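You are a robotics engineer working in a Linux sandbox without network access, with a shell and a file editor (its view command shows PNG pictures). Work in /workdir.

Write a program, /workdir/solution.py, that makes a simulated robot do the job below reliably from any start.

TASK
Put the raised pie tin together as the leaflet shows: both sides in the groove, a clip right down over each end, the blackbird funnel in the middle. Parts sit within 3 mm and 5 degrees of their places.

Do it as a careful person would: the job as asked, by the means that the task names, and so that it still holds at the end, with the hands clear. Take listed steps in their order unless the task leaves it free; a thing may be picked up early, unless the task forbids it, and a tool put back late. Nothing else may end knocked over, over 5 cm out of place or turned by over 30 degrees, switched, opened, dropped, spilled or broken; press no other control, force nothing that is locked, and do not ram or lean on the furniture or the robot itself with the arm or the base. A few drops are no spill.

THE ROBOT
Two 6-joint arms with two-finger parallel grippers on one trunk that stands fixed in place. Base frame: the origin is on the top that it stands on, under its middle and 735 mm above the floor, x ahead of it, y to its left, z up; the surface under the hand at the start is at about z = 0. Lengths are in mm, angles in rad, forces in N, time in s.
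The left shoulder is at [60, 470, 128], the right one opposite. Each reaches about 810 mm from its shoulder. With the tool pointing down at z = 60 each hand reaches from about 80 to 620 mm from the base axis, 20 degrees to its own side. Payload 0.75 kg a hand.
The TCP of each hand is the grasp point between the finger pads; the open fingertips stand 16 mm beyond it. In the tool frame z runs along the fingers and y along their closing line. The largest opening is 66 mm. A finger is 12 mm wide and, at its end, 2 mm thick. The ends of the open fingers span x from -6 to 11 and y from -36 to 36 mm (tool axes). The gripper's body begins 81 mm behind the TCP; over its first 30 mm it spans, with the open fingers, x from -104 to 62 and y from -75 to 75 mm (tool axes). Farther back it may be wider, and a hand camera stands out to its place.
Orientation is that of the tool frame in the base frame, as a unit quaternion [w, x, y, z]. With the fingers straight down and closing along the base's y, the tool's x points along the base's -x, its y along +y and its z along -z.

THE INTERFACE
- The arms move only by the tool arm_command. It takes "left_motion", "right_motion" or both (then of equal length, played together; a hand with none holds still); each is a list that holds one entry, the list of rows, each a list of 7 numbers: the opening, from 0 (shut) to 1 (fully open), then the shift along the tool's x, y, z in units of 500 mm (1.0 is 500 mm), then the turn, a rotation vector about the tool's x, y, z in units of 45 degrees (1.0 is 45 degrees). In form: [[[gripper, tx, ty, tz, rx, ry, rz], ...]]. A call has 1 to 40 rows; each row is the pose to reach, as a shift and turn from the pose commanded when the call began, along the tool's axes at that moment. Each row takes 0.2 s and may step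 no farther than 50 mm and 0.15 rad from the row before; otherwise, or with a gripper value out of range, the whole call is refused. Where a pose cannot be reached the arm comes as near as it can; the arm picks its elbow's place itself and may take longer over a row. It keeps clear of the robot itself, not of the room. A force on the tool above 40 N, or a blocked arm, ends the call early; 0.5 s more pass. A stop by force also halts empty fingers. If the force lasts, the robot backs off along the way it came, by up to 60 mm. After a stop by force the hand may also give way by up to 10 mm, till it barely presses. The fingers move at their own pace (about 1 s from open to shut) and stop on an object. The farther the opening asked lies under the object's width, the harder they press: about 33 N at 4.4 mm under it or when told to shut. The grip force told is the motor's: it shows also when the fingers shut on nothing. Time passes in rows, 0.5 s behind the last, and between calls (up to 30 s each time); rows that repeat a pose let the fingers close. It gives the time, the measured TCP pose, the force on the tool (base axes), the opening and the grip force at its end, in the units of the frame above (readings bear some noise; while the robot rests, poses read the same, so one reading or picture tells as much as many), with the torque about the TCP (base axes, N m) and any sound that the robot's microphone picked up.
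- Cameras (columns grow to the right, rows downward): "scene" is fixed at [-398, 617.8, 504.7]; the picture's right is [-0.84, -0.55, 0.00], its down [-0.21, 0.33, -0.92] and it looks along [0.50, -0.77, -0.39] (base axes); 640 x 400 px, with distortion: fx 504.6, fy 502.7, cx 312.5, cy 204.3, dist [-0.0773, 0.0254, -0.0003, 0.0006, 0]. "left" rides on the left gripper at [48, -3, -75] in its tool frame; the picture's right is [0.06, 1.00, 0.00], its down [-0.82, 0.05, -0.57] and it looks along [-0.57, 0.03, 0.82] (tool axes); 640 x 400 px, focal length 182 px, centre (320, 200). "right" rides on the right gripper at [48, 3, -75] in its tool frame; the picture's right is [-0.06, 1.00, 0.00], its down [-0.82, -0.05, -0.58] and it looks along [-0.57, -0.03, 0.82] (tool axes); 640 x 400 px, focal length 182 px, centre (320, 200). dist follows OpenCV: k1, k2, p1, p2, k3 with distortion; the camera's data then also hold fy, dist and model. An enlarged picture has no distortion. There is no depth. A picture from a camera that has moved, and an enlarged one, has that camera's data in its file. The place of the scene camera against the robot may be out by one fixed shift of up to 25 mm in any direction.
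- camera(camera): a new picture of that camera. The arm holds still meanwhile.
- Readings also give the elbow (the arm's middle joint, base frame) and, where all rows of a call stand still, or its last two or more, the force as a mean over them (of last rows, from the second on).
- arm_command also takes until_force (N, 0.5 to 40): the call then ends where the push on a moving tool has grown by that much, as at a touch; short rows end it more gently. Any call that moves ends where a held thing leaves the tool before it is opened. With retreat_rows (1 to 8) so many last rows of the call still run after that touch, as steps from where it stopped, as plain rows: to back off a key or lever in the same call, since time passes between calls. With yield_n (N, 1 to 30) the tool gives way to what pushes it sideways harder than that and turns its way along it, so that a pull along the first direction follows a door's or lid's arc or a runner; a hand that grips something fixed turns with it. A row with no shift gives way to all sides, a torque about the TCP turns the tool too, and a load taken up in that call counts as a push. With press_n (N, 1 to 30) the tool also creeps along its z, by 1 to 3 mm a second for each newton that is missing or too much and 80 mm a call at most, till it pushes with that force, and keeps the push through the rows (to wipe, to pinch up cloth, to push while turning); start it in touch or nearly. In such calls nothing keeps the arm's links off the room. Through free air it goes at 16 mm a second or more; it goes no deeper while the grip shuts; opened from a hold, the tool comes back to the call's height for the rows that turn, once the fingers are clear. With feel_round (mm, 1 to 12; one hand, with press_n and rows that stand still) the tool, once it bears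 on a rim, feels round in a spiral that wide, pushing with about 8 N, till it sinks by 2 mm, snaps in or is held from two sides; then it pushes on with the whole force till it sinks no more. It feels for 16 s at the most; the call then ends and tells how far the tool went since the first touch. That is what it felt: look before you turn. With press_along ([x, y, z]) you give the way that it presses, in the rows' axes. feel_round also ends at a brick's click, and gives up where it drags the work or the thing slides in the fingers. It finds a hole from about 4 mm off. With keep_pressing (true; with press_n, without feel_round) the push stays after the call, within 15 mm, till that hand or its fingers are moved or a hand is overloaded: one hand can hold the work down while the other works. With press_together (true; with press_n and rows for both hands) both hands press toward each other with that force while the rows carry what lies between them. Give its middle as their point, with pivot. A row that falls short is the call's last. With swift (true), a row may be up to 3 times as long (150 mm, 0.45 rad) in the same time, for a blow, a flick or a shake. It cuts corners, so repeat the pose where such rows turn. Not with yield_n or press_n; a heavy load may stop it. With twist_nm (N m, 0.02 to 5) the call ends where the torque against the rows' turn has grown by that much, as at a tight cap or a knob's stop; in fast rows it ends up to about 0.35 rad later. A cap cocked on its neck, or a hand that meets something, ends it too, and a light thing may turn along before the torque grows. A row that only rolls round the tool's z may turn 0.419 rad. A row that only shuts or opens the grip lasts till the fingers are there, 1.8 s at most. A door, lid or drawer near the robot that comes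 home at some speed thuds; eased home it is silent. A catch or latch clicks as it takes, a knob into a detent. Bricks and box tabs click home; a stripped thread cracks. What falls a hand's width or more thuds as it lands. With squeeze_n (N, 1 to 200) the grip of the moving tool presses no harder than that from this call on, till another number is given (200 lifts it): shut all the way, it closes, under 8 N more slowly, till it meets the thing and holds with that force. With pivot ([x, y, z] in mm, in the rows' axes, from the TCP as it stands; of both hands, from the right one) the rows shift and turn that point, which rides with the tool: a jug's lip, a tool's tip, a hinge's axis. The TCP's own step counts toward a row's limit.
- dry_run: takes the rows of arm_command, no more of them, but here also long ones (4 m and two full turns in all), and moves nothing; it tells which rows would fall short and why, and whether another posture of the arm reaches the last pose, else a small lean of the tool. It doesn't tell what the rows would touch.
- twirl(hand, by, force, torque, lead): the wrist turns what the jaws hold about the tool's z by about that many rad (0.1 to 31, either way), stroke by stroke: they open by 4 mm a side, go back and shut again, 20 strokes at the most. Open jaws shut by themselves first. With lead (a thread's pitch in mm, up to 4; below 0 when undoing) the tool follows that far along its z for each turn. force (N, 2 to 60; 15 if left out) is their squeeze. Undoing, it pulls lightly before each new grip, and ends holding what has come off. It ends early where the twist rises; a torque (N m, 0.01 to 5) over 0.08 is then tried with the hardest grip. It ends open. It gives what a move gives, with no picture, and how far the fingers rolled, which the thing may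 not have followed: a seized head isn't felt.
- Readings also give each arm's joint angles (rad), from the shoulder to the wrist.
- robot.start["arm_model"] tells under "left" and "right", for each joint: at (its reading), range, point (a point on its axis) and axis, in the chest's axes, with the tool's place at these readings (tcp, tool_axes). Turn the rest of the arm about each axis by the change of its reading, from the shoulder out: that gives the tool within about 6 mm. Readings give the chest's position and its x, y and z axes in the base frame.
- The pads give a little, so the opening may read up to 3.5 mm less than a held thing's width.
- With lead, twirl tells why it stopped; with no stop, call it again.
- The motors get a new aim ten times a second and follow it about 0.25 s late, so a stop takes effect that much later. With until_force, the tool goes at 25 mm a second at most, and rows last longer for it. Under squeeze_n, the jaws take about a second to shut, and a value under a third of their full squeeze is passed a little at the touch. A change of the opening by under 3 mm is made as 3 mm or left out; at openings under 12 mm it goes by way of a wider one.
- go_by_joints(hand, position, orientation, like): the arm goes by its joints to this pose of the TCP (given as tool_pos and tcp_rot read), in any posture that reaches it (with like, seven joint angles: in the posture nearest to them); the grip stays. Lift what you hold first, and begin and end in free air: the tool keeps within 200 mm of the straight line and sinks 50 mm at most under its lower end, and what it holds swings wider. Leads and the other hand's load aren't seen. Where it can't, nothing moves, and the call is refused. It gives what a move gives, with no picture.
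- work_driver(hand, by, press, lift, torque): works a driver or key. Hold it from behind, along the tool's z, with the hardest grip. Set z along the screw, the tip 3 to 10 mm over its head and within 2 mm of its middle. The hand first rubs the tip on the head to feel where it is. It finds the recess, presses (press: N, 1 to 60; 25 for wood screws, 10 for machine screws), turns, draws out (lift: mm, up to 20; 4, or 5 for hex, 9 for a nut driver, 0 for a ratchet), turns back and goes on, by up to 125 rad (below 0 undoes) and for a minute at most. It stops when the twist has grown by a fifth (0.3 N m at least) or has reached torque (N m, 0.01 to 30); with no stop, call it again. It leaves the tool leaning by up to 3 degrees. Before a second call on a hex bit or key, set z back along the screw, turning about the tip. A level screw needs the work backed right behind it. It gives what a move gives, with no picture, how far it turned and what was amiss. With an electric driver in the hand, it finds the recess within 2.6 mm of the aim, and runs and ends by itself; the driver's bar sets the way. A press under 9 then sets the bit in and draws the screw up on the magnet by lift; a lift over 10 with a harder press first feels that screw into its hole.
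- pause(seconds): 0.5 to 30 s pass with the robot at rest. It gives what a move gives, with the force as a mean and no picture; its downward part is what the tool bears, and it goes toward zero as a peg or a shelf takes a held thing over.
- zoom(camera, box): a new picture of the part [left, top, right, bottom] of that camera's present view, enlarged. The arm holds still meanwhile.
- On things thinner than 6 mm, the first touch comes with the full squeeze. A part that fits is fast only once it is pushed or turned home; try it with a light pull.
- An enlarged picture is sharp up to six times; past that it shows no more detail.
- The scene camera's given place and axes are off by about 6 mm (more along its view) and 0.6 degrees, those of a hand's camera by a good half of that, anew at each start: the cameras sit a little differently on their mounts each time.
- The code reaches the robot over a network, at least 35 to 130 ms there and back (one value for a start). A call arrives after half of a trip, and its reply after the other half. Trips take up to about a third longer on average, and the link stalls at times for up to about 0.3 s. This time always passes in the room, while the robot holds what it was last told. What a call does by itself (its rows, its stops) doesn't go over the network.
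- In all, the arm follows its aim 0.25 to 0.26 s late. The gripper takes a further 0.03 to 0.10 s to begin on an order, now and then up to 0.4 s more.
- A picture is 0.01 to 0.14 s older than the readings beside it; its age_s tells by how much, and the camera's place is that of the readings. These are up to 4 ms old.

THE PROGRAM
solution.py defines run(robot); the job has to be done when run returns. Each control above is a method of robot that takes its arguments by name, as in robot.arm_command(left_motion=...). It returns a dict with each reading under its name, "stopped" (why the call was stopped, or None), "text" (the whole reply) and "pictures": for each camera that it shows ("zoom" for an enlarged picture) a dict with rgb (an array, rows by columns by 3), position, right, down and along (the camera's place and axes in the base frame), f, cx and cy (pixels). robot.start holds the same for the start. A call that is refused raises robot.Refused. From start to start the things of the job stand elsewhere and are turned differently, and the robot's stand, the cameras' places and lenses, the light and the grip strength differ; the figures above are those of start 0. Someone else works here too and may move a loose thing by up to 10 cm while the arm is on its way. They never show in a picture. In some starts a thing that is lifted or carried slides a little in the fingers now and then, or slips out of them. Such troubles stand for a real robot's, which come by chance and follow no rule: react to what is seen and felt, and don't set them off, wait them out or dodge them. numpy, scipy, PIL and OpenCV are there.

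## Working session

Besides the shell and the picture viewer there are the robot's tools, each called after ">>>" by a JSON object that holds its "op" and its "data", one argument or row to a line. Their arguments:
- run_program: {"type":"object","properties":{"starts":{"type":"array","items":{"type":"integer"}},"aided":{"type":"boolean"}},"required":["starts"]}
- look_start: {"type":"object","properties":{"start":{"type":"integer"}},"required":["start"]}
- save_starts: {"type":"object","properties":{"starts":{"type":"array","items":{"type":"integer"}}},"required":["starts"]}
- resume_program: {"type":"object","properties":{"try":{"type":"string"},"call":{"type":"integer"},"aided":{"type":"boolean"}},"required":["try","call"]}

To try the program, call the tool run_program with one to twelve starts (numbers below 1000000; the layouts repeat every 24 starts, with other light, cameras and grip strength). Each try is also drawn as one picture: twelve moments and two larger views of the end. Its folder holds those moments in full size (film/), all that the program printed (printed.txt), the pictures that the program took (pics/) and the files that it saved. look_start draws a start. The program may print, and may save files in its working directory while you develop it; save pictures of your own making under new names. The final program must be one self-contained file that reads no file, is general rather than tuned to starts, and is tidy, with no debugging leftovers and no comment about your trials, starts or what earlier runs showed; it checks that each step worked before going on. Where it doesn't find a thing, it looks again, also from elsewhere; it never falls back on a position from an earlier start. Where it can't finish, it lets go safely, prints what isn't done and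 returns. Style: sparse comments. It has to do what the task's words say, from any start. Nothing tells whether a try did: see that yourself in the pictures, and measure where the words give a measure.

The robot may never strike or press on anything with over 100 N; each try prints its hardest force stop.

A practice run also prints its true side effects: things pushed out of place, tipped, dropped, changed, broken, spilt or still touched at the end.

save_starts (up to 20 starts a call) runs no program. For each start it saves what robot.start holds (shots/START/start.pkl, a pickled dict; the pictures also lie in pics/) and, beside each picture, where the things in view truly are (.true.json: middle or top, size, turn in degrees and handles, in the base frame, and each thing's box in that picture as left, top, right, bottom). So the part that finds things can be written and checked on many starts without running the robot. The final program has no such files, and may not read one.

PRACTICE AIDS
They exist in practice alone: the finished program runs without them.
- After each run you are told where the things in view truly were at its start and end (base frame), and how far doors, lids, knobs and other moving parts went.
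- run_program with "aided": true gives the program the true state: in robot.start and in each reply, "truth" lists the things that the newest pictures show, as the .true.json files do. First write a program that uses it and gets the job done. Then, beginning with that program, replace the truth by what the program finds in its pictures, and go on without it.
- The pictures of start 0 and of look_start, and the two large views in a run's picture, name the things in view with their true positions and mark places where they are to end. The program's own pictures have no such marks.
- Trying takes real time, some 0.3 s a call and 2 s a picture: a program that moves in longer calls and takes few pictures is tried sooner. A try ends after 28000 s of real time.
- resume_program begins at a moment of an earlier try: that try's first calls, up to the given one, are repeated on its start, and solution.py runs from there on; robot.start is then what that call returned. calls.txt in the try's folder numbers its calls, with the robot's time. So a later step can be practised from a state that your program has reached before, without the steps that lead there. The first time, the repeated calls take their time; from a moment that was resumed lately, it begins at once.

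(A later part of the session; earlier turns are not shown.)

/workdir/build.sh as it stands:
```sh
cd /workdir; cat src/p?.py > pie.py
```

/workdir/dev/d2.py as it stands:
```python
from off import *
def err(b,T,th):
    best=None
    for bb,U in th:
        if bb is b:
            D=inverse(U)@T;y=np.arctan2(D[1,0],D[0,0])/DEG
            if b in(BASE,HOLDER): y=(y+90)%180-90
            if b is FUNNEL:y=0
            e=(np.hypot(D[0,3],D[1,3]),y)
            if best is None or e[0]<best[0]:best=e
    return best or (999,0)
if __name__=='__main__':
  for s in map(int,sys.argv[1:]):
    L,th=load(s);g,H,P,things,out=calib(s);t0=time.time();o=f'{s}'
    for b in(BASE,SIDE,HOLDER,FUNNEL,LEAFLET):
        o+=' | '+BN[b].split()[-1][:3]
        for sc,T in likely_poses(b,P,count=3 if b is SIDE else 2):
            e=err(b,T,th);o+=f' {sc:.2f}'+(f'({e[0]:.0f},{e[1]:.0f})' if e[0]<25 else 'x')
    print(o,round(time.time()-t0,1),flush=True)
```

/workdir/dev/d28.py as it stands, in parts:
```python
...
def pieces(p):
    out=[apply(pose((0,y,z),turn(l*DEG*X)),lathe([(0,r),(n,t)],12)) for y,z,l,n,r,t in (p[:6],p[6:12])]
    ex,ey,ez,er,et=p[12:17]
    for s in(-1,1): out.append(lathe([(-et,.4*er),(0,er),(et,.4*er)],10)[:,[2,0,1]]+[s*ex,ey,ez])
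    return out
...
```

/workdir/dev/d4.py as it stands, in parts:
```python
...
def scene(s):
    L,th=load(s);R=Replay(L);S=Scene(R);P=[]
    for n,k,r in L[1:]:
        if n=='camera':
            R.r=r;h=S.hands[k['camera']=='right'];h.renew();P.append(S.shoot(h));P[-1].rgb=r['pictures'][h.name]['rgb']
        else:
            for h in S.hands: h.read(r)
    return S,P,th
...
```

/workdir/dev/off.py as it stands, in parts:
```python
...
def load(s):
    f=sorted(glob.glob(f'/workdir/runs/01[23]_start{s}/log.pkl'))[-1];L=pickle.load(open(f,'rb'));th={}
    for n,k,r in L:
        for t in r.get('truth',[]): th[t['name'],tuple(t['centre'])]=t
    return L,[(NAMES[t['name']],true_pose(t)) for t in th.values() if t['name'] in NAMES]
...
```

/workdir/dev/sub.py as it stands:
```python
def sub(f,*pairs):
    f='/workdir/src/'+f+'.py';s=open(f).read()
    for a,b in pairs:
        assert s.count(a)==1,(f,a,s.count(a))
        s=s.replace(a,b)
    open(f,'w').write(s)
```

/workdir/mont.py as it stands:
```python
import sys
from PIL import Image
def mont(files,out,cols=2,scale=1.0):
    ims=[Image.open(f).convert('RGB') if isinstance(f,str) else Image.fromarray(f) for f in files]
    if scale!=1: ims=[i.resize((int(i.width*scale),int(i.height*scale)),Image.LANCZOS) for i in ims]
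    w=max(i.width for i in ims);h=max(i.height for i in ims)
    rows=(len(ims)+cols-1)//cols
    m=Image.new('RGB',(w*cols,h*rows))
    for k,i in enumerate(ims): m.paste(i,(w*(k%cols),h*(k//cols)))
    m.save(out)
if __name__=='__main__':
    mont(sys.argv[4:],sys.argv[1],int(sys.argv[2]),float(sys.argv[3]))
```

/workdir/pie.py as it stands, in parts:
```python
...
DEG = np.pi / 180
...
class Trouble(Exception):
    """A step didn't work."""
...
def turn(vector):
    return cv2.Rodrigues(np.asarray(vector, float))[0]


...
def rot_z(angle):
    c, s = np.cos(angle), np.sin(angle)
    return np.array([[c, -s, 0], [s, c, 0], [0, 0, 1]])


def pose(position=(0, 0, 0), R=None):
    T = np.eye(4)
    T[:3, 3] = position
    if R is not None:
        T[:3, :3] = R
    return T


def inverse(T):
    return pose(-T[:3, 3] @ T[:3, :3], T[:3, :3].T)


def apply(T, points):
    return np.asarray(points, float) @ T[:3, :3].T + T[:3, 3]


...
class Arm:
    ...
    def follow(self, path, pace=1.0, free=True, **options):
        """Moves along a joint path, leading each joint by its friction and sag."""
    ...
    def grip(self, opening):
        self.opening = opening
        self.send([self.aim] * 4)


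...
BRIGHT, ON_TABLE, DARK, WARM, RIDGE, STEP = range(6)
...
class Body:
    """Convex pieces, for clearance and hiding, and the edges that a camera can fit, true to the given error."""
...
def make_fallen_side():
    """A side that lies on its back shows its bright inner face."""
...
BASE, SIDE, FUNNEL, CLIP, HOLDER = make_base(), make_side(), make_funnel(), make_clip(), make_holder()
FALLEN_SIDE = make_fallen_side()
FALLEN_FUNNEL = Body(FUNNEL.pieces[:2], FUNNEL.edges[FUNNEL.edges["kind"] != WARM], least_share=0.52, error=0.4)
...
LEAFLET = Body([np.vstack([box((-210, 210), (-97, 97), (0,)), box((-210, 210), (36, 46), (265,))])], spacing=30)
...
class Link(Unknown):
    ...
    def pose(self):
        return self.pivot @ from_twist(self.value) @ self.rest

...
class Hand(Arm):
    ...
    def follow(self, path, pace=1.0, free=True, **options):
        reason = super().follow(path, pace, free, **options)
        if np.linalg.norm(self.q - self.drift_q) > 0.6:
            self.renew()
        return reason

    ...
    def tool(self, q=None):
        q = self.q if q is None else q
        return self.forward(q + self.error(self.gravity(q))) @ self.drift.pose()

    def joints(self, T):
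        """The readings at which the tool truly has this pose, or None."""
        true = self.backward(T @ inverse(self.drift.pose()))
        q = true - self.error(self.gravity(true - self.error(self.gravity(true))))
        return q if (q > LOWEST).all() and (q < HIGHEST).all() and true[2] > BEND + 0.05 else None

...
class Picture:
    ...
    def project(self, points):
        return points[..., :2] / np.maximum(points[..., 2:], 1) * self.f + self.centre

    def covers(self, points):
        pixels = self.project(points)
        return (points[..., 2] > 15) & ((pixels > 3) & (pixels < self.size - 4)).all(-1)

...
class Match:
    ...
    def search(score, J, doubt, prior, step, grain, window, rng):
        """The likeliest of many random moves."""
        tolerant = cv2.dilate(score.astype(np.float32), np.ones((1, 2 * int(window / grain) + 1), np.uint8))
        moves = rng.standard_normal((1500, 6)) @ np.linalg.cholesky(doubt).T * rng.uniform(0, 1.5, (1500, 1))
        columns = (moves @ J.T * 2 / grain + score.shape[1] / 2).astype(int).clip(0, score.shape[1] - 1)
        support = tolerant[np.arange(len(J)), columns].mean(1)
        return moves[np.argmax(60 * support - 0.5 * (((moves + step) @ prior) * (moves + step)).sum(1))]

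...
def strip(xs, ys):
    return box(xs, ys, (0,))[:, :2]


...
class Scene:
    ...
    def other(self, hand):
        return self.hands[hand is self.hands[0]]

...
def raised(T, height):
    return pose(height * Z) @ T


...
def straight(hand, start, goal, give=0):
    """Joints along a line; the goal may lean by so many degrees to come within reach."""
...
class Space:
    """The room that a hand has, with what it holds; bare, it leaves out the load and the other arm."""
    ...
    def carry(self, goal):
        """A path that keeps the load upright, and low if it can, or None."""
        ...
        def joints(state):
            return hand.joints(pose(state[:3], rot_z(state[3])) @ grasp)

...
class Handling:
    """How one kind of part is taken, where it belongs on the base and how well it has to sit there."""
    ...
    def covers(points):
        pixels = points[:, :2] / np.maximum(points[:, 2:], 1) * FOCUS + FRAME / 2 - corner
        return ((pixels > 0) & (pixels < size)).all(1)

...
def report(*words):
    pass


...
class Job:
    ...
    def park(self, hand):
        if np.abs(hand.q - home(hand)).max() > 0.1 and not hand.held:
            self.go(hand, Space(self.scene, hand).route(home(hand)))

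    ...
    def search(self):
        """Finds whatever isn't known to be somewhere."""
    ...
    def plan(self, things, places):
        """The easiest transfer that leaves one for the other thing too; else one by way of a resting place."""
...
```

>>> {"op": "run_program", "data": {
  "starts": [300,301,302,303,304,305,306,307,308,309,310,311],
  "aided": false
}}

```text
start 300: the program ran to its end; ended at 721 s after 369 calls; force stops 0; side effects: none; picture: runs/027_start300/film.png
truly, at the start (base frame, mm): pie tin base middle [181.0, 20.0, 9.0], turned -81.0 degrees; fluted tin side middle [143.0, 312.0, 38.0], turned 64.0 degrees; fluted tin side middle [270.0, -203.0, 38.0], turned -175.0 degrees; copper clip middle [31.0, -119.0, 50.0], turned -90.0 degrees; copper clip middle [31.0, -179.0, 50.0], turned -90.0 degrees; blackbird pie funnel middle [13.0, 228.0, 46.0], turned 2.0 degrees; leaflet middle [439.0, 144.0, 133.0], turned -96.0 degrees; clip holder middle [31.0, -149.0, 33.0], turned -90.0 degrees
truly, at the end (base frame, mm): pie tin base middle [181.0, 20.0, 9.0], turned -81.0 degrees; fluted tin side middle [205.0, 25.0, 42.0], turned -81.0 degrees; fluted tin side middle [156.0, 16.0, 42.0], turned 99.0 degrees; copper clip middle [167.0, 108.0, 63.0], turned -81.0 degrees; copper clip middle [195.0, -67.0, 63.0], turned -81.0 degrees; blackbird pie funnel middle [181.0, 20.0, 57.0], turned 99.0 degrees; leaflet middle [439.0, 144.0, 133.0], turned -96.0 degrees; clip holder middle [30.0, -149.0, 33.0], turned -89.0 degrees

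start 301: the program ran to its end; ended at 544 s after 286 calls; force stops 0; side effects: none; picture: runs/027_start301/film.png
truly, at the start (base frame, mm): pie tin base middle [187.0, -70.0, 9.0], turned -77.0 degrees; fluted tin side middle [264.0, 299.0, 38.0], turned 170.0 degrees; fluted tin side middle [250.0, -319.0, 38.0], turned -98.0 degrees; copper clip middle [105.0, -253.0, 50.0], turned -88.0 degrees; copper clip middle [107.0, -312.0, 50.0], turned -88.0 degrees; blackbird pie funnel middle [57.0, 89.0, 46.0], turned -71.0 degrees; leaflet middle [472.0, -125.0, 133.0], turned -93.0 degrees; clip holder middle [106.0, -283.0, 33.0], turned -88.0 degrees
truly, at the end (base frame, mm): pie tin base middle [187.0, -70.0, 9.0], turned -77.0 degrees; fluted tin side middle [163.0, -76.0, 42.0], turned 103.0 degrees; fluted tin side middle [212.0, -65.0, 42.0], turned -77.0 degrees; copper clip middle [168.0, 17.0, 63.0], turned -77.0 degrees; copper clip middle [208.0, -158.0, 63.0], turned -77.0 degrees; blackbird pie funnel middle [188.0, -71.0, 57.0], turned -79.0 degrees; clip holder middle [105.0, -283.0, 33.0], turned -88.0 degrees; leaflet middle [472.0, -125.0, 133.0], turned -93.0 degrees

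start 302: the program ran to its end; ended at 775 s after 391 calls; force stops 0; side effects: none; picture: runs/027_start302/film.png
truly, at the start (base frame, mm): pie tin base middle [229.0, -86.0, 9.0], turned -100.0 degrees; fluted tin side middle [238.0, 274.0, 38.0], turned -12.0 degrees; fluted tin side middle [401.0, -360.0, 38.0], turned -18.0 degrees; copper clip middle [40.0, -189.0, 50.0], turned -116.0 degrees; copper clip middle [14.0, -243.0, 50.0], turned -116.0 degrees; blackbird pie funnel middle [224.0, 131.0, 46.0], turned 157.0 degrees; leaflet middle [457.0, -48.0, 133.0], turned -97.0 degrees; clip holder middle [27.0, -216.0, 33.0], turned -116.0 degrees
truly, at the end (base frame, mm): pie tin base middle [229.0, -87.0, 9.0], turned -100.0 degrees; fluted tin side middle [206.0, -83.0, 42.0], turned 79.0 degrees; fluted tin side middle [254.0, -92.0, 42.0], turned -101.0 degrees; copper clip middle [213.0, -175.0, 63.0], turned -101.0 degrees; copper clip middle [247.0, 0.0, 63.0], turned 79.0 degrees; blackbird pie funnel middle [230.0, -87.0, 57.0], turned 77.0 degrees; clip holder middle [27.0, -216.0, 33.0], turned -116.0 degrees
the second side: the side slipped out

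start 303: the program ran to its end; ended at 666 s after 320 calls; force stops 0; side effects: none; picture: runs/027_start303/film.png
truly, at the start (base frame, mm): pie tin base middle [179.0, 4.0, 9.0], turned 85.0 degrees; fluted tin side middle [339.0, 322.0, 38.0], turned -14.0 degrees; fluted tin side middle [258.0, -249.0, 38.0], turned -97.0 degrees; copper clip middle [95.0, -202.0, 50.0], turned -114.0 degrees; copper clip middle [71.0, -257.0, 50.0], turned -114.0 degrees; blackbird pie funnel middle [173.0, 187.0, 46.0], turned 103.0 degrees; leaflet middle [483.0, -93.0, 133.0], turned -76.0 degrees; clip holder middle [83.0, -229.0, 33.0], turned -114.0 degrees
truly, at the end (base frame, mm): pie tin base middle [179.0, 4.0, 9.0], turned 85.0 degrees; fluted tin side middle [204.0, 1.0, 42.0], turned -95.0 degrees; fluted tin side middle [155.0, 6.0, 42.0], turned 85.0 degrees; copper clip middle [188.0, 93.0, 63.0], turned -95.0 degrees; copper clip middle [172.0, -86.0, 63.0], turned -95.0 degrees; blackbird pie funnel middle [180.0, 3.0, 57.0], turned -94.0 degrees; clip holder middle [84.0, -230.0, 33.0], turned -115.0 degrees; leaflet middle [483.0, -93.0, 133.0], turned -76.0 degrees
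the second side: can't make out the side

start 304: the program ran to its end; ended at 554 s after 282 calls; force stops 0; side effects: none; picture: runs/027_start304/film.png
truly, at the start (base frame, mm): pie tin base middle [191.0, -46.0, 9.0], turned 100.0 degrees; fluted tin side middle [234.0, 305.0, 38.0], turned 101.0 degrees; fluted tin side middle [235.0, -363.0, 38.0], turned 163.0 degrees; copper clip middle [30.0, -221.0, 50.0], turned -79.0 degrees; copper clip middle [41.0, -280.0, 50.0], turned -79.0 degrees; blackbird pie funnel middle [-20.0, 177.0, 46.0], turned -146.0 degrees; leaflet middle [435.0, 14.0, 133.0], turned -81.0 degrees; clip holder middle [36.0, -251.0, 33.0], turned -79.0 degrees
truly, at the end (base frame, mm): pie tin base middle [191.0, -45.0, 9.0], turned 100.0 degrees; fluted tin side middle [166.0, -50.0, 42.0], turned 99.0 degrees; fluted tin side middle [215.0, -42.0, 42.0], turned -81.0 degrees; copper clip middle [176.0, 43.0, 63.0], turned -80.0 degrees; copper clip middle [205.0, -135.0, 63.0], turned -81.0 degrees; blackbird pie funnel middle [191.0, -46.0, 57.0], turned -81.0 degrees; clip holder middle [36.0, -251.0, 33.0], turned -80.0 degrees

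start 305: the program ran to its end; ended at 578 s after 297 calls; force stops 0; side effects: none; picture: runs/027_start305/film.png
truly, at the start (base frame, mm): pie tin base middle [253.0, 63.0, 9.0], turned 88.0 degrees; fluted tin side middle [333.0, 355.0, 38.0], turned 47.0 degrees; fluted tin side middle [283.0, -281.0, 38.0], turned -100.0 degrees; copper clip middle [124.0, -118.0, 50.0], turned -64.0 degrees; copper clip middle [150.0, -172.0, 50.0], turned -64.0 degrees; blackbird pie funnel middle [158.0, 238.0, 46.0], turned 21.0 degrees; leaflet middle [495.0, -67.0, 133.0], turned -103.0 degrees; clip holder middle [137.0, -145.0, 33.0], turned -64.0 degrees
truly, at the end (base frame, mm): pie tin base middle [254.0, 62.0, 9.0], turned 88.0 degrees; fluted tin side middle [229.0, 63.0, 42.0], turned 88.0 degrees; fluted tin side middle [279.0, 61.0, 42.0], turned -92.0 degrees; copper clip middle [257.0, 153.0, 63.0], turned 87.0 degrees; copper clip middle [250.0, -28.0, 63.0], turned -93.0 degrees; blackbird pie funnel middle [254.0, 62.0, 57.0], turned 87.0 degrees; clip holder middle [137.0, -145.0, 33.0], turned -65.0 degrees

start 306: the program ran to its end; ended at 610 s after 324 calls; force stops 0; side effects: none; picture: runs/027_start306/film.png
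truly, at the start (base frame, mm): pie tin base middle [189.0, -15.0, 9.0], turned -102.0 degrees; fluted tin side middle [275.0, 274.0, 38.0], turned -106.0 degrees; fluted tin side middle [260.0, -335.0, 38.0], turned 110.0 degrees; copper clip middle [43.0, -165.0, 50.0], turned -77.0 degrees; copper clip middle [57.0, -224.0, 50.0], turned -77.0 degrees; blackbird pie funnel middle [95.0, 243.0, 46.0], turned -141.0 degrees; clip holder middle [50.0, -194.0, 33.0], turned -77.0 degrees; leaflet middle [500.0, 67.0, 133.0], turned -102.0 degrees
truly, at the end (base frame, mm): pie tin base middle [189.0, -15.0, 9.0], turned -103.0 degrees; fluted tin side middle [165.0, -9.0, 42.0], turned 77.0 degrees; fluted tin side middle [214.0, -20.0, 42.0], turned -103.0 degrees; copper clip middle [170.0, -101.0, 63.0], turned -103.0 degrees; copper clip middle [210.0, 72.0, 63.0], turned -102.0 degrees; blackbird pie funnel middle [190.0, -15.0, 57.0], turned -103.0 degrees; clip holder middle [50.0, -195.0, 33.0], turned -77.0 degrees

start 307: the program ran to its end; ended at 563 s after 289 calls; force stops 0; side effects: none; picture: runs/027_start307/film.png
truly, at the start (base frame, mm): pie tin base middle [188.0, 49.0, 9.0], turned 15.0 degrees; fluted tin side middle [272.0, 196.0, 38.0], turned 8.0 degrees; fluted tin side middle [242.0, -255.0, 38.0], turned 111.0 degrees; copper clip middle [46.0, -132.0, 50.0], turned -87.0 degrees; copper clip middle [49.0, -192.0, 50.0], turned -87.0 degrees; blackbird pie funnel middle [50.0, 177.0, 46.0], turned -157.0 degrees; clip holder middle [48.0, -162.0, 33.0], turned -87.0 degrees
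truly, at the end (base frame, mm): pie tin base middle [188.0, 49.0, 9.0], turned 15.0 degrees; fluted tin side middle [182.0, 73.0, 42.0], turned 15.0 degrees; fluted tin side middle [194.0, 25.0, 42.0], turned -165.0 degrees; copper clip middle [274.0, 71.0, 63.0], turned 15.0 degrees; copper clip middle [101.0, 27.0, 63.0], turned -165.0 degrees; blackbird pie funnel middle [188.0, 49.0, 57.0], turned -165.0 degrees; clip holder middle [48.0, -162.0, 33.0], turned -86.0 degrees

start 308: the program ran to its end; ended at 655 s after 324 calls; force stops 0; side effects: none; picture: runs/027_start308/film.png
truly, at the start (base frame, mm): pie tin base middle [186.0, -6.0, 9.0], turned 49.0 degrees; fluted tin side middle [106.0, 265.0, 38.0], turned 146.0 degrees; fluted tin side middle [290.0, -352.0, 38.0], turned 29.0 degrees; copper clip middle [32.0, -272.0, 50.0], turned -68.0 degrees; copper clip middle [55.0, -328.0, 50.0], turned -68.0 degrees; blackbird pie funnel middle [-5.0, -127.0, 46.0], turned -121.0 degrees; leaflet middle [437.0, -24.0, 133.0], turned -89.0 degrees; clip holder middle [44.0, -300.0, 33.0], turned -68.0 degrees
truly, at the end (base frame, mm): pie tin base middle [187.0, -6.0, 9.0], turned 49.0 degrees; fluted tin side middle [206.0, -22.0, 42.0], turned -131.0 degrees; fluted tin side middle [168.0, 11.0, 42.0], turned 49.0 degrees; copper clip middle [127.0, -72.0, 63.0], turned -131.0 degrees; copper clip middle [246.0, 61.0, 63.0], turned 48.0 degrees; blackbird pie funnel middle [188.0, -6.0, 57.0], turned -131.0 degrees; clip holder middle [44.0, -300.0, 33.0], turned -68.0 degrees
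the first side: the side hangs too low

start 309: the program ran to its end; ended at 577 s after 299 calls; force stops 0; side effects: none; picture: runs/027_start309/film.png
truly, at the start (base frame, mm): pie tin base middle [183.0, -56.0, 9.0], turned -84.0 degrees; fluted tin side middle [196.0, 315.0, 38.0], turned 30.0 degrees; fluted tin side middle [272.0, -340.0, 38.0], turned 92.0 degrees; copper clip middle [9.0, -188.0, 50.0], turned -85.0 degrees; copper clip middle [14.0, -248.0, 50.0], turned -85.0 degrees; blackbird pie funnel middle [120.0, 96.0, 46.0], turned 93.0 degrees
truly, at the end (base frame, mm): pie tin base middle [183.0, -55.0, 9.0], turned -84.0 degrees; fluted tin side middle [158.0, -57.0, 42.0], turned 95.0 degrees; fluted tin side middle [207.0, -53.0, 42.0], turned -85.0 degrees; copper clip middle [191.0, -144.0, 63.0], turned -85.0 degrees; copper clip middle [174.0, 34.0, 63.0], turned -85.0 degrees; blackbird pie funnel middle [183.0, -56.0, 57.0], turned 95.0 degrees; clip holder middle [12.0, -218.0, 33.0], turned -85.0 degrees

start 310: the program ran to its end; ended at 606 s after 288 calls; force stops 0; side effects: none; picture: runs/027_start310/film.png
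truly, at the start (base frame, mm): pie tin base middle [156.0, -37.0, 9.0], turned -77.0 degrees; fluted tin side middle [132.0, 197.0, 38.0], turned -84.0 degrees; fluted tin side middle [262.0, -287.0, 38.0], turned -100.0 degrees; copper clip middle [14.0, -102.0, 50.0], turned -94.0 degrees; copper clip middle [9.0, -162.0, 50.0], turned -94.0 degrees; blackbird pie funnel middle [-22.0, 130.0, 46.0], turned 39.0 degrees; leaflet middle [455.0, 61.0, 133.0], turned -83.0 degrees
truly, at the end (base frame, mm): pie tin base middle [157.0, -36.0, 9.0], turned -77.0 degrees; fluted tin side middle [181.0, -31.0, 42.0], turned -78.0 degrees; fluted tin side middle [133.0, -41.0, 42.0], turned 102.0 degrees; copper clip middle [137.0, 52.0, 63.0], turned -77.0 degrees; copper clip middle [176.0, -124.0, 63.0], turned -77.0 degrees; blackbird pie funnel middle [156.0, -37.0, 57.0], turned 101.0 degrees

start 311: the program ran to its end; ended at 685 s after 348 calls; force stops 0; side effects: none; picture: runs/027_start311/film.png
truly, at the start (base frame, mm): pie tin base middle [203.0, 114.0, 9.0], turned 69.0 degrees; fluted tin side middle [299.0, 364.0, 38.0], turned -155.0 degrees; fluted tin side middle [261.0, -233.0, 38.0], turned 56.0 degrees; copper clip middle [69.0, -156.0, 50.0], turned -110.0 degrees; copper clip middle [49.0, -212.0, 50.0], turned -110.0 degrees; blackbird pie funnel middle [34.0, 315.0, 46.0], turned 6.0 degrees; leaflet middle [501.0, -12.0, 133.0], turned -80.0 degrees; clip holder middle [59.0, -184.0, 33.0], turned -110.0 degrees
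truly, at the end (base frame, mm): pie tin base middle [203.0, 114.0, 9.0], turned 69.0 degrees; fluted tin side middle [180.0, 123.0, 42.0], turned 69.0 degrees; fluted tin side middle [226.0, 107.0, 42.0], turned -111.0 degrees; copper clip middle [234.0, 199.0, 63.0], turned 70.0 degrees; copper clip middle [172.0, 31.0, 63.0], turned -110.0 degrees; blackbird pie funnel middle [204.0, 114.0, 57.0], turned 70.0 degrees; clip holder middle [58.0, -184.0, 33.0], turned -109.0 degrees
```

```bash
cd /workdir; ls runs/027_start302 runs/027_start302/film; cat runs/027_start302/printed.txt; head -5 runs/027_start302/calls.txt; cat dev/ev.py
```

```text
runs/027_start302:
calls.txt
film
film.png
pics
printed.txt
solution.py

runs/027_start302/film:
00_0s.png
01_30s.png
02_69s.png
03_93s.png
04_117s.png
05_173s.png
06_221s.png
07_321s.png
08_409s.png
09_507s.png
10_702s.png
11_775s.png
the second side: the side slipped out
1 3.6 s arm_command
2 3.7 s camera
3 6.6 s arm_command
4 6.7 s camera
5 11.1 s arm_command
"""ev.py RUN: true offsets of the parts from their places, from the last truth that shows each with the base"""
import sys,glob,pickle,numpy as np
def offsets(tr):
    b=[e for e in tr if 'base' in e['name']]
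    if not b: return {}
    b=b[0];a=np.radians(b['yaw']);R=np.array([[np.cos(a),np.sin(a)],[-np.sin(a),np.cos(a)]]);o={}
    for e in tr:
        p=R@(np.array(e['centre'][:2])-b['centre'][:2]);z=e['centre'][2];y=(e['yaw']-b['yaw']+90)%180-90
        if 'funnel' in e['name']: k,n='F',(0,0,57)
        elif 'side' in e['name']: k,n='S'+'+-'[int(p[1]<0)],(0,24.5*np.sign(p[1]),41.6)
        elif 'copper' in e['name']: k,n='C'+'+-'[int(p[0]<0)],(90*np.sign(p[0]),0,63)
        else: continue
        d=np.r_[p,z]-n
        if np.linalg.norm(d)<12: o[k]=(d,y,e['tilt'])
    return o
def show(o): return ' '.join(f"{k}({v[0][0]:.1f},{v[0][1]:.1f},{v[0][2]:.0f}|{v[1]:.0f},{v[2]:.0f})" for k,v in sorted(o.items()))
if __name__=='__main__':
  for pre in sys.argv[1:]:
    for d in sorted(glob.glob(f'/workdir/runs/{pre}*')):
        L=pickle.load(open(d+'/log.pkl','rb'));o={}
        for f,k,r in L:
            if r.get('truth'): o.update(offsets(r['truth']))
        print(d.split('start')[-1].rjust(3),show(o))
```

View /workdir/runs/027_start302/film.png

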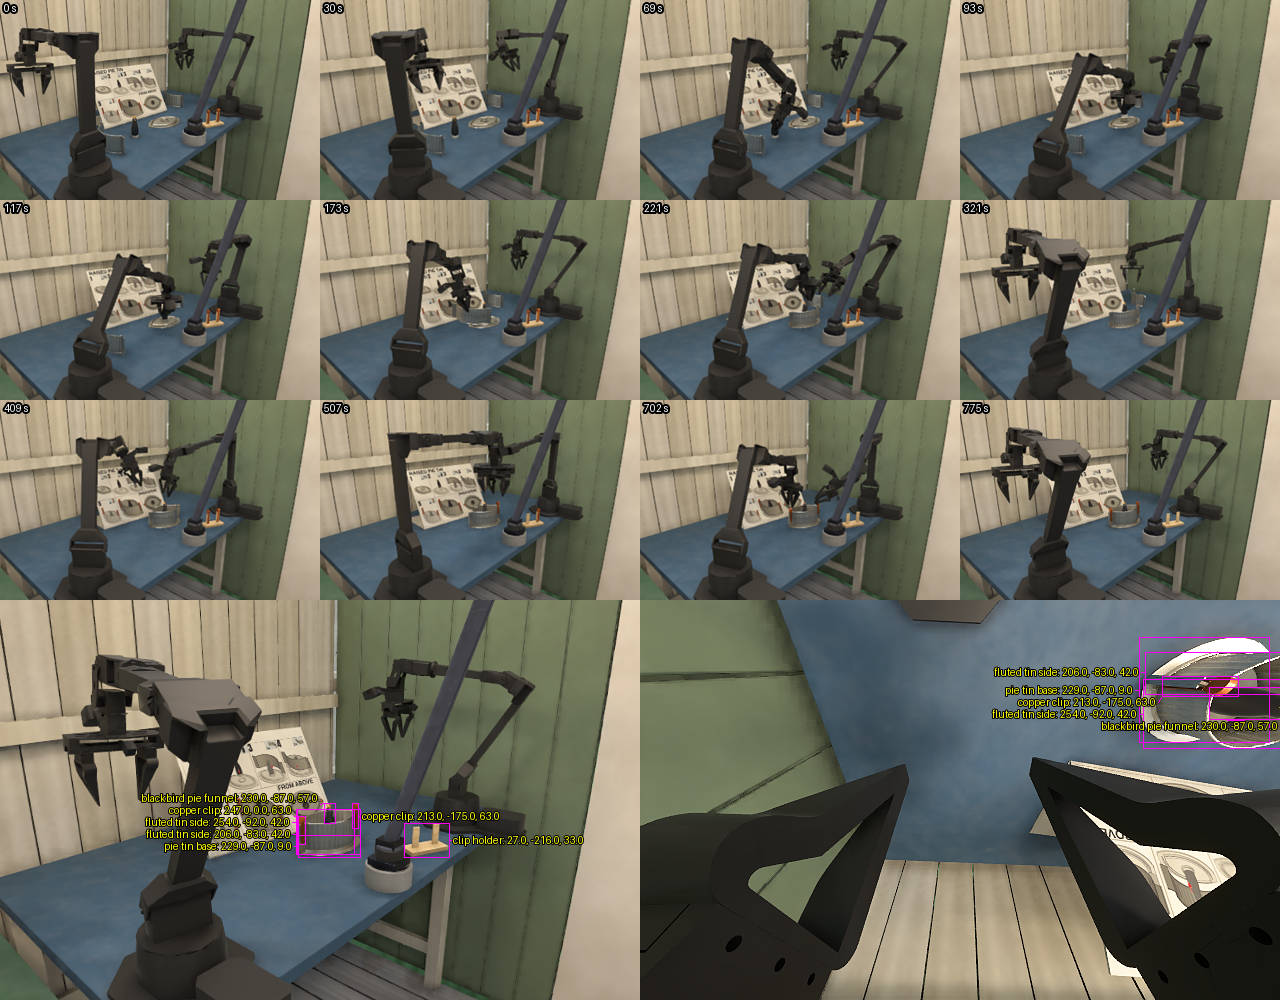

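```bash
cd /workdir/dev && cat > ev2.py <<'EOF'
"""stdin lines: start bx by byaw  (sx sy syaw)x2 (cx cy cyaw)x2 fx fy fyaw -> worst offsets (rounded figures, so +-1 mm)"""
import sys,numpy as np
for l in sys.stdin:
    v=list(map(float,l.split()))
    if not v: continue
    b,*p=np.reshape(v[1:],(6,3));a=np.radians(b[2]);R=np.array([[np.cos(a),np.sin(a)],[-np.sin(a),np.cos(a)]]);o=[]
    for e,k in zip(p,'SSCCF'):
        d=R@(e[:2]-b[:2]);d-={'S':(0,24.5*np.sign(d[1])),'C':(90*np.sign(d[0]),0),'F':(0,0)}[k]
        o.append(f'{k}{np.hypot(*d):.1f}/{abs((e[2]-b[2]+90)%180-90):.0f}')
    print(int(v[0]),*o)
EOF
python ev2.py <<'EOF'
300 181 20 -81 205 25 -81 156 16 99 167 108 -81 195 -67 -81 181 20 99
301 187 -70 -77 163 -76 103 212 -65 -77 168 17 -77 208 -158 -77 188 -71 -79
302 229 -87 -100 206 -83 79 254 -92 -101 213 -175 -101 247 0 79 230 -87 77
303 179 4 85 204 1 -95 155 6 85 188 93 -95 172 -86 -95 180 3 -94
304 191 -45 100 166 -50 99 215 -42 -81 176 43 -80 205 -135 -81 191 -46 -81
305 254 62 88 229 63 88 279 61 -92 257 153 87 250 -28 -93 254 62 87
306 189 -15 -103 165 -9 77 214 -20 -103 170 -101 -103 210 72 -102 190 -15 -103
307 188 49 15 182 73 15 194 25 -165 274 71 15 101 27 -165 188 49 -165
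308 187 -6 49 206 -22 -131 168 11 49 127 -72 -131 246 61 48 188 -6 -131
309 183 -55 -84 158 -57 95 207 -53 -85 191 -144 -85 174 34 -85 183 -56 95
310 157 -36 -77 181 -31 -78 133 -41 102 137 52 -77 176 -124 -77 156 -37 101
311 203 114 69 180 123 69 226 107 -111 234 199 70 172 31 -110 204 114 70
EOF
cd ..; cp solution.py dev/solution_027.py; cp -r src src027
```

```text
300 S1.2/0 S0.8/0 C0.9/0 C1.9/0 F0.0/0
301 S0.5/0 S1.2/0 C1.4/0 C0.8/0 F1.4/2
302 S1.2/1 S1.1/1 C0.7/1 C2.9/1 F1.0/3
303 S1.0/0 S0.4/0 C1.3/0 C0.9/0 F1.4/1
304 S1.1/1 S1.3/1 C0.9/0 C2.1/1 F1.0/1
305 S0.5/0 S0.5/0 C1.1/1 C0.9/1 F0.0/1
306 S0.5/0 S1.2/0 C2.1/0 C1.0/1 F1.0/0
307 S0.5/0 S0.5/0 C1.6/0 C1.3/0 F0.0/0
308 S0.5/0 S1.1/0 C2.1/0 C0.9/1 F1.0/0
309 S0.8/1 S0.7/1 C1.5/1 C0.7/1 F1.0/1
310 S0.5/1 S0.5/1 C0.4/0 C1.3/0 F1.4/2
311 S0.3/0 S1.8/0 C1.6/1 C1.6/1 F1.0/1
```

```bash
cd /workdir/dev && cat off.py d4.py | head -70; ls ../pics | head -30; ls ../runs | head -20
```

```text
import sys; sys.path[:0]=['/workdir','/workdir/dev']
import os; os.environ['OPENBLAS_NUM_THREADS']='1'
from pie import *
import pickle,glob,time
from mont import mont
np.set_printoptions(precision=2,suppress=True,linewidth=170)
NAMES={'pie tin base':BASE,'fluted tin side':SIDE,'blackbird pie funnel':FUNNEL,'copper clip':CLIP,'clip holder':HOLDER,'leaflet':LEAFLET}
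def true_pose(t):
    b=NAMES[t['name']];T=pose(t['centre'],rot_z(t['yaw']*DEG))
    return T@pose([0,-24.5 if b is SIDE else 0,-t['size'][2]/2])
def load(s):
    f=sorted(glob.glob(f'/workdir/runs/01[23]_start{s}/log.pkl'))[-1];L=pickle.load(open(f,'rb'));th={}
    for n,k,r in L:
        for t in r.get('truth',[]): th[t['name'],tuple(t['centre'])]=t
    return L,[(NAMES[t['name']],true_pose(t)) for t in th.values() if t['name'] in NAMES]
def survey(L,graph):
    class R: start=L[0][2]
    H={n:Hand(R,n,graph) for n in('left','right')};P=[]
    for n,k,r in L[1:]:
        if n=='camera':
            h=k['camera'];P.append(Picture(H[h],H['left' if h=='right' else 'right'],r['pictures'][h]));P[-1].rgb=r['pictures'][h]['rgb']
        else:
            for h in H.values(): h.read(r)
    return H,P
def draw(p,items,k=3,crop=True,size=420):
    """items: (body,T cam frame,edges or None,agreeing or None)"""
    pts=[];cols=[]
    for b,T,e,ok in items:
        if e is None: e=visible_edges(b,T,[],p.covers)
        u=p.project(apply(T,e['point']));pts+=list(u);cols+=[(0,255,0) if ok is not None and ok[i] else (255,0,0) for i in range(len(u))]
    pts=np.array(pts).reshape(-1,2);rgb=p.rgb if hasattr(p,'rgb') else np.clip(p.colours*p.hand.tint,0,255).astype(np.uint8)
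    if crop and len(pts): c=(pts.min(0)+pts.max(0))/2;k=size/(np.ptp(pts,axis=0).max()*1.2+10);o=size/2-k*c;sz=(size,size)
    else: o=np.zeros(2);sz=(int(640*k),int(400*k))
    im=cv2.warpAffine(rgb,np.array([[k,0,o[0]],[0,k,o[1]]],float),sz,flags=cv2.INTER_CUBIC)
    for u,c in zip(pts,cols): cv2.circle(im,tuple(((u*k+o)*16).astype(int)),20,c,-1,cv2.LINE_AA,4)
    return im
from off import *
from d2 import err
class Replay:
    def __init__(s,L): s.start=L[0][2]
    def camera(s,camera): return s.r
def scene(s):
    L,th=load(s);R=Replay(L);S=Scene(R);P=[]
    for n,k,r in L[1:]:
        if n=='camera':
            R.r=r;h=S.hands[k['camera']=='right'];h.renew();P.append(S.shoot(h));P[-1].rgb=r['pictures'][h.name]['rgb']
        else:
            for h in S.hands: h.read(r)
    return S,P,th
if __name__=='__main__':
  for s in map(int,sys.argv[1:]):
    t0=time.time();S,P,th=scene(s);o=f'{s} tips{len(S.graph.sightings)}'
    for t in S.things[:6]:
        n=len(S.graph.sightings);ok=S.locate(t,P);o+=f' | {t.name[:4]}'+(f' n{len(S.graph.sightings)-n}' if ok else ' NO')
        if ok: o+=' (%.0f,%.1f)'%err(t.body,t.pose(),th)
    print(o,round(time.time()-t0,1),flush=True)
a.png
b.png
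m_left0.png
m_left1.png
m_right0.png
m_right1.png
m_scene0.png
m_scene1.png
002_start1
004_start17
005_start17
006_start17
007_start17
007_start2
007_start9
008_start2
009_start2
009_start5
010_start2
011_start0
011_start22
011_start8
012_start24
012_start25
012_start26
012_start27
012_start28
012_start29
```

```bash
cd /workdir/dev && cat > lf.py <<'EOF'
"""rectified leaflet, for several layouts"""
from off import *
from d4 import scene
ims=[]
for s in map(int,sys.argv[1:]):
    S,P,th=scene(s);T=[T for b,T in th if b is LEAFLET]
    if not T: continue
    T=T[0]
    if (T[:3,1]@T[:3,3])<0: T=T@pose(R=rot_z(np.pi))
    u,z=np.meshgrid(np.arange(-210,210,1.),np.arange(265,0,-.89));G=apply(T,np.dstack([u,-97+.52*z,z]))
    def q(p):
        c=apply(inverse(p.pose()),G);return p.covers(c).mean()/np.linalg.norm(c,axis=-1).mean()
    p=max(P,key=q);ims.append(cv2.remap(p.rgb,p.project(apply(inverse(p.pose()),G)).astype(np.float32),None,cv2.INTER_CUBIC))
ims+= [0*ims[0]]*(-len(ims)%3)
cv2.imwrite('/tmp/m.png',np.vstack([np.hstack(ims[k:k+3]) for k in range(0,len(ims),3)])[...,::-1])
EOF
python lf.py 24 26 29 32 35 38 41 44 47 && echo ok
```

```text
ok
```

View /tmp/m.png

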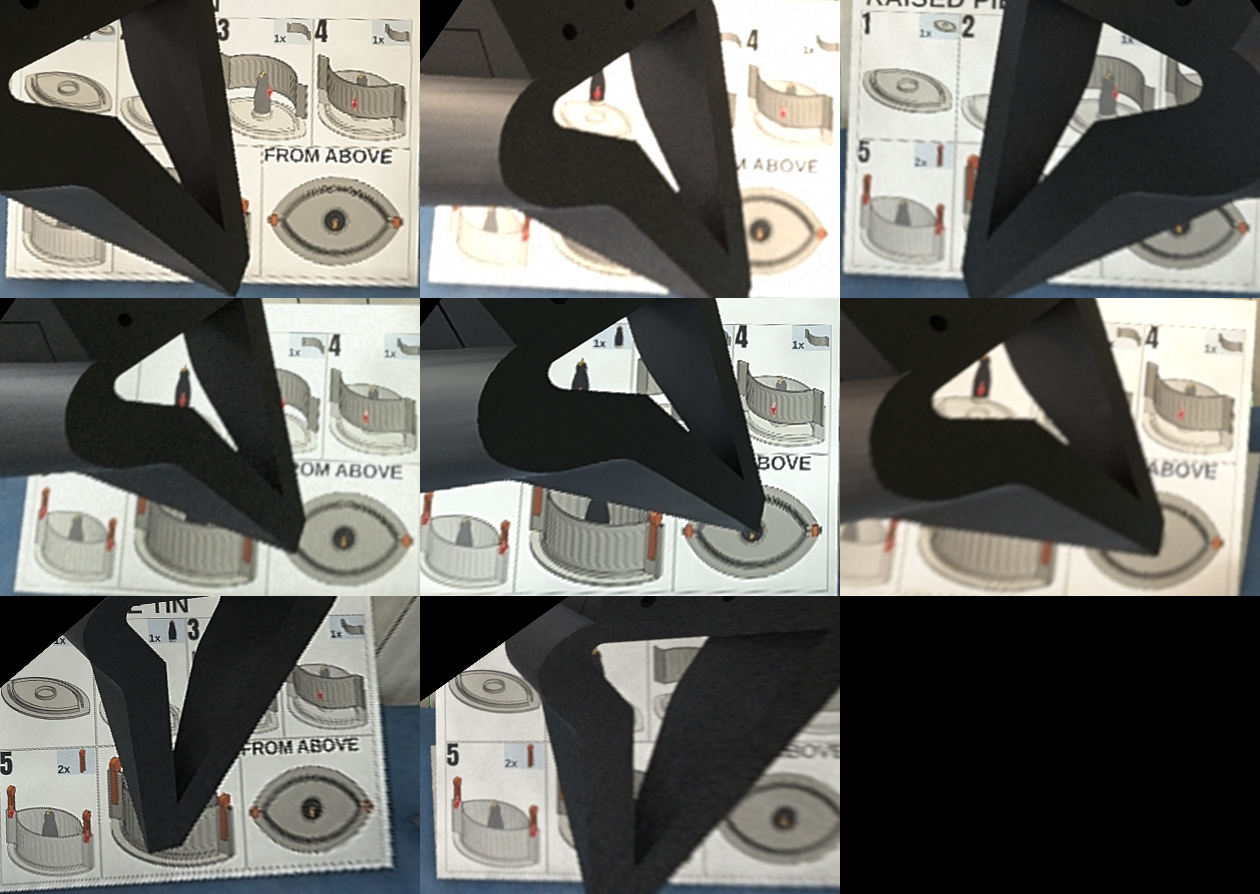

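```bash
cd /workdir/dev && python - <<'EOF'
from sub import sub
sub('p2',('''FALLEN_FUNNEL = Body(FUNNEL.pieces[:2], FUNNEL.edges[FUNNEL.edges["kind"] != WARM], least_share=0.52, error=0.4)
FALLEN = {SIDE: FALLEN_SIDE, FUNNEL: FALLEN_FUNNEL}
LYING = {FALLEN_SIDE: pose((0, -37.5, 49), turn(-90 * DEG * X)), FALLEN_FUNNEL: pose((0, -45, 16.3), turn(-90 * DEG * X))}
''',''),('FALLEN_SIDE = make_fallen_side()\n','FALLEN_SIDE, ON_ITS_BACK = make_fallen_side(), pose((0, -37.5, 49), turn(-90 * DEG * X))\n'))
sub('p5',('''    FALLEN_FUNNEL: [("dark", 16, np.vstack([strip((-9, 9), (-25, -10, 5)), strip((0,), (20, 35))]), 0.5),
                    ("dark", 16, np.vstack([strip((-25, 25), (-30, 0)), strip((-20, 20), (30,)), strip((0,), (64,))]), -0.3),
                    ("pale", 20, strip((-8, 0, 8), (-41,)), 0.2)],
''',''),(', FALLEN_FUNNEL: 0.5}','}'))
sub('p6',('[thing.kind, FALLEN[thing.kind]] if lost and thing.kind in FALLEN else','[SIDE, FALLEN_SIDE] if lost and thing.kind is SIDE else'),
('T @ LYING.get(body, np.eye(4))))','T @ ON_ITS_BACK if body is FALLEN_SIDE else T))'),
('body not in LYING and','body is not FALLEN_SIDE and'),('one that was lost may lie on its back or look worse','one that was lost may look worse, a side lie on its back'))
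sub('p7',('''    FALLEN_FUNNEL: Handling([((0, 0, 34), yaw, 0) for yaw in (90, 270)], (36, 42, 48, 54, 60),
                            lift=45, openings=(58, 52), widths=(26, 36), bite=(3, 0, 5)),
''',''))
sub('p8',('loose = [thing for thing in kind if thing.body in LYING] or','loose = [t for t in kind if t.body is FALLEN_SIDE] or'))
EOF
sh ../build.sh; grep -n "LYING\|FALLEN\[" ../pie.py; cat > exp_drop.py <<'EOF'
"""Opens the grip during one carry, to practise the recovery. PLAN: start -> (kind, nth carry of it, share of the way[, tilt])"""
import os,re,sys,json;sys.path[:0]=['/workdir/dev']
import devrun,pie,numpy as np
PLAN={int(k):v for k,v in json.load(open('/workdir/dev/plan.json')).items()}
def run(robot):
    m=re.search(r'start(\d+)',os.getcwd())
    if int(m.group(1)) not in PLAN: return devrun.run(robot)
    kind,nth,share,*tip=PLAN[int(m.group(1))];state={'n':0}
    tr=pie.Job.travel
    def travel(job,hand,T):
        if hand.held and hand.held.name==kind:
            state['n']+=1
            if state['n']==nth:
                if share<0: job.misses=3;raise pie.Trouble('exp: put it down')
                job.park(job.scene.other(hand));path=pie.Space(job.scene,hand).carry(hand.joints(T));k=int(np.clip(share*len(path),1,len(path)-2))
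                hand.follow(path[:k],.7)
                if tip:
                    for a in(tip[0],38,33):
                        P=hand.held.pose();c=pie.pose((0,24,50));P=P@c@pie.pose(R=pie.turn(-a*pie.DEG*pie.X))@pie.inverse(c)
                        P=pie.raised(P,8-pie.apply(P,pie.SIDE.corners)[:,2].min());way=pie.straight(hand,hand.tool(),P@pie.inverse(hand.held.link.pose()),5)
                        if way: break
                    pie.report('exp: tip',a,bool(way))
                    if way: hand.follow(way,.5)
                    hand.grip(40);hand.follow(pie.straight(hand,hand.tool(),pie.raised(hand.tool(),40),10),.5)
                else:
                    hand.opening=hand.width+8;pie.report('exp: drop at',hand.held.pose()[:3,3].round());hand.follow(path[k:k+2],.7)
                hand.grip(0)
                raise pie.Trouble('exp: dropped')
        return tr(job,hand,T)
    pie.Job.travel=travel
    try: devrun.run(robot)
    finally: pie.Job.travel=tr
EOF
echo '{"211":["side",1,-1],"212":["side",1,0.1,45],"213":["side",2,0.2,45],"214":["side",1,0.3,45],"215":["side",2,0.1,45],"216":["side",1,0.2,45],"217":["side",2,0.3,45],"218":["side",1,0.1,45],"219":["funnel",1,-1]}' > plan.json
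cd ..; printf "import sys;sys.path[:0]=['/workdir/dev']\nfrom exp_drop import run\n" > solution.py; cat dev/tr.sh dev/tr2.sh
```

```text
#!/bin/sh
# tr.sh RUN from to
awk -v a=${2:-0} -v b=${3:-9999} '$1+0>=a && $1+0<=b && $1 ~ /^[0-9]+$/' /workdir/runs/$1*/trace.txt | grep -v -e ' sigma' | sed 's/   */ /g; s/look //; s/True/T/g; s/False/F/g; s/ [a-z]*\( holder\)\?:None//g; s/clip holder/holder/' | awk '$2=="settle"{print $1,$2,$3;next}{print}' | cut -c1-160
#!/bin/sh
# tr2.sh RUN from to: trace with errors
sed 's/   */ /g; s/ [a-z]*\( holder\)\?:None//g; s/clip holder/holder/; s/look //' /workdir/runs/$1*/trace.txt | awk -v a=$2 -v b=$3 '$1=="err"{if(p)print;next}{p=($1+0>=a && $1+0<=b)}p' | grep -v -e sigma | cut -c1-140
```

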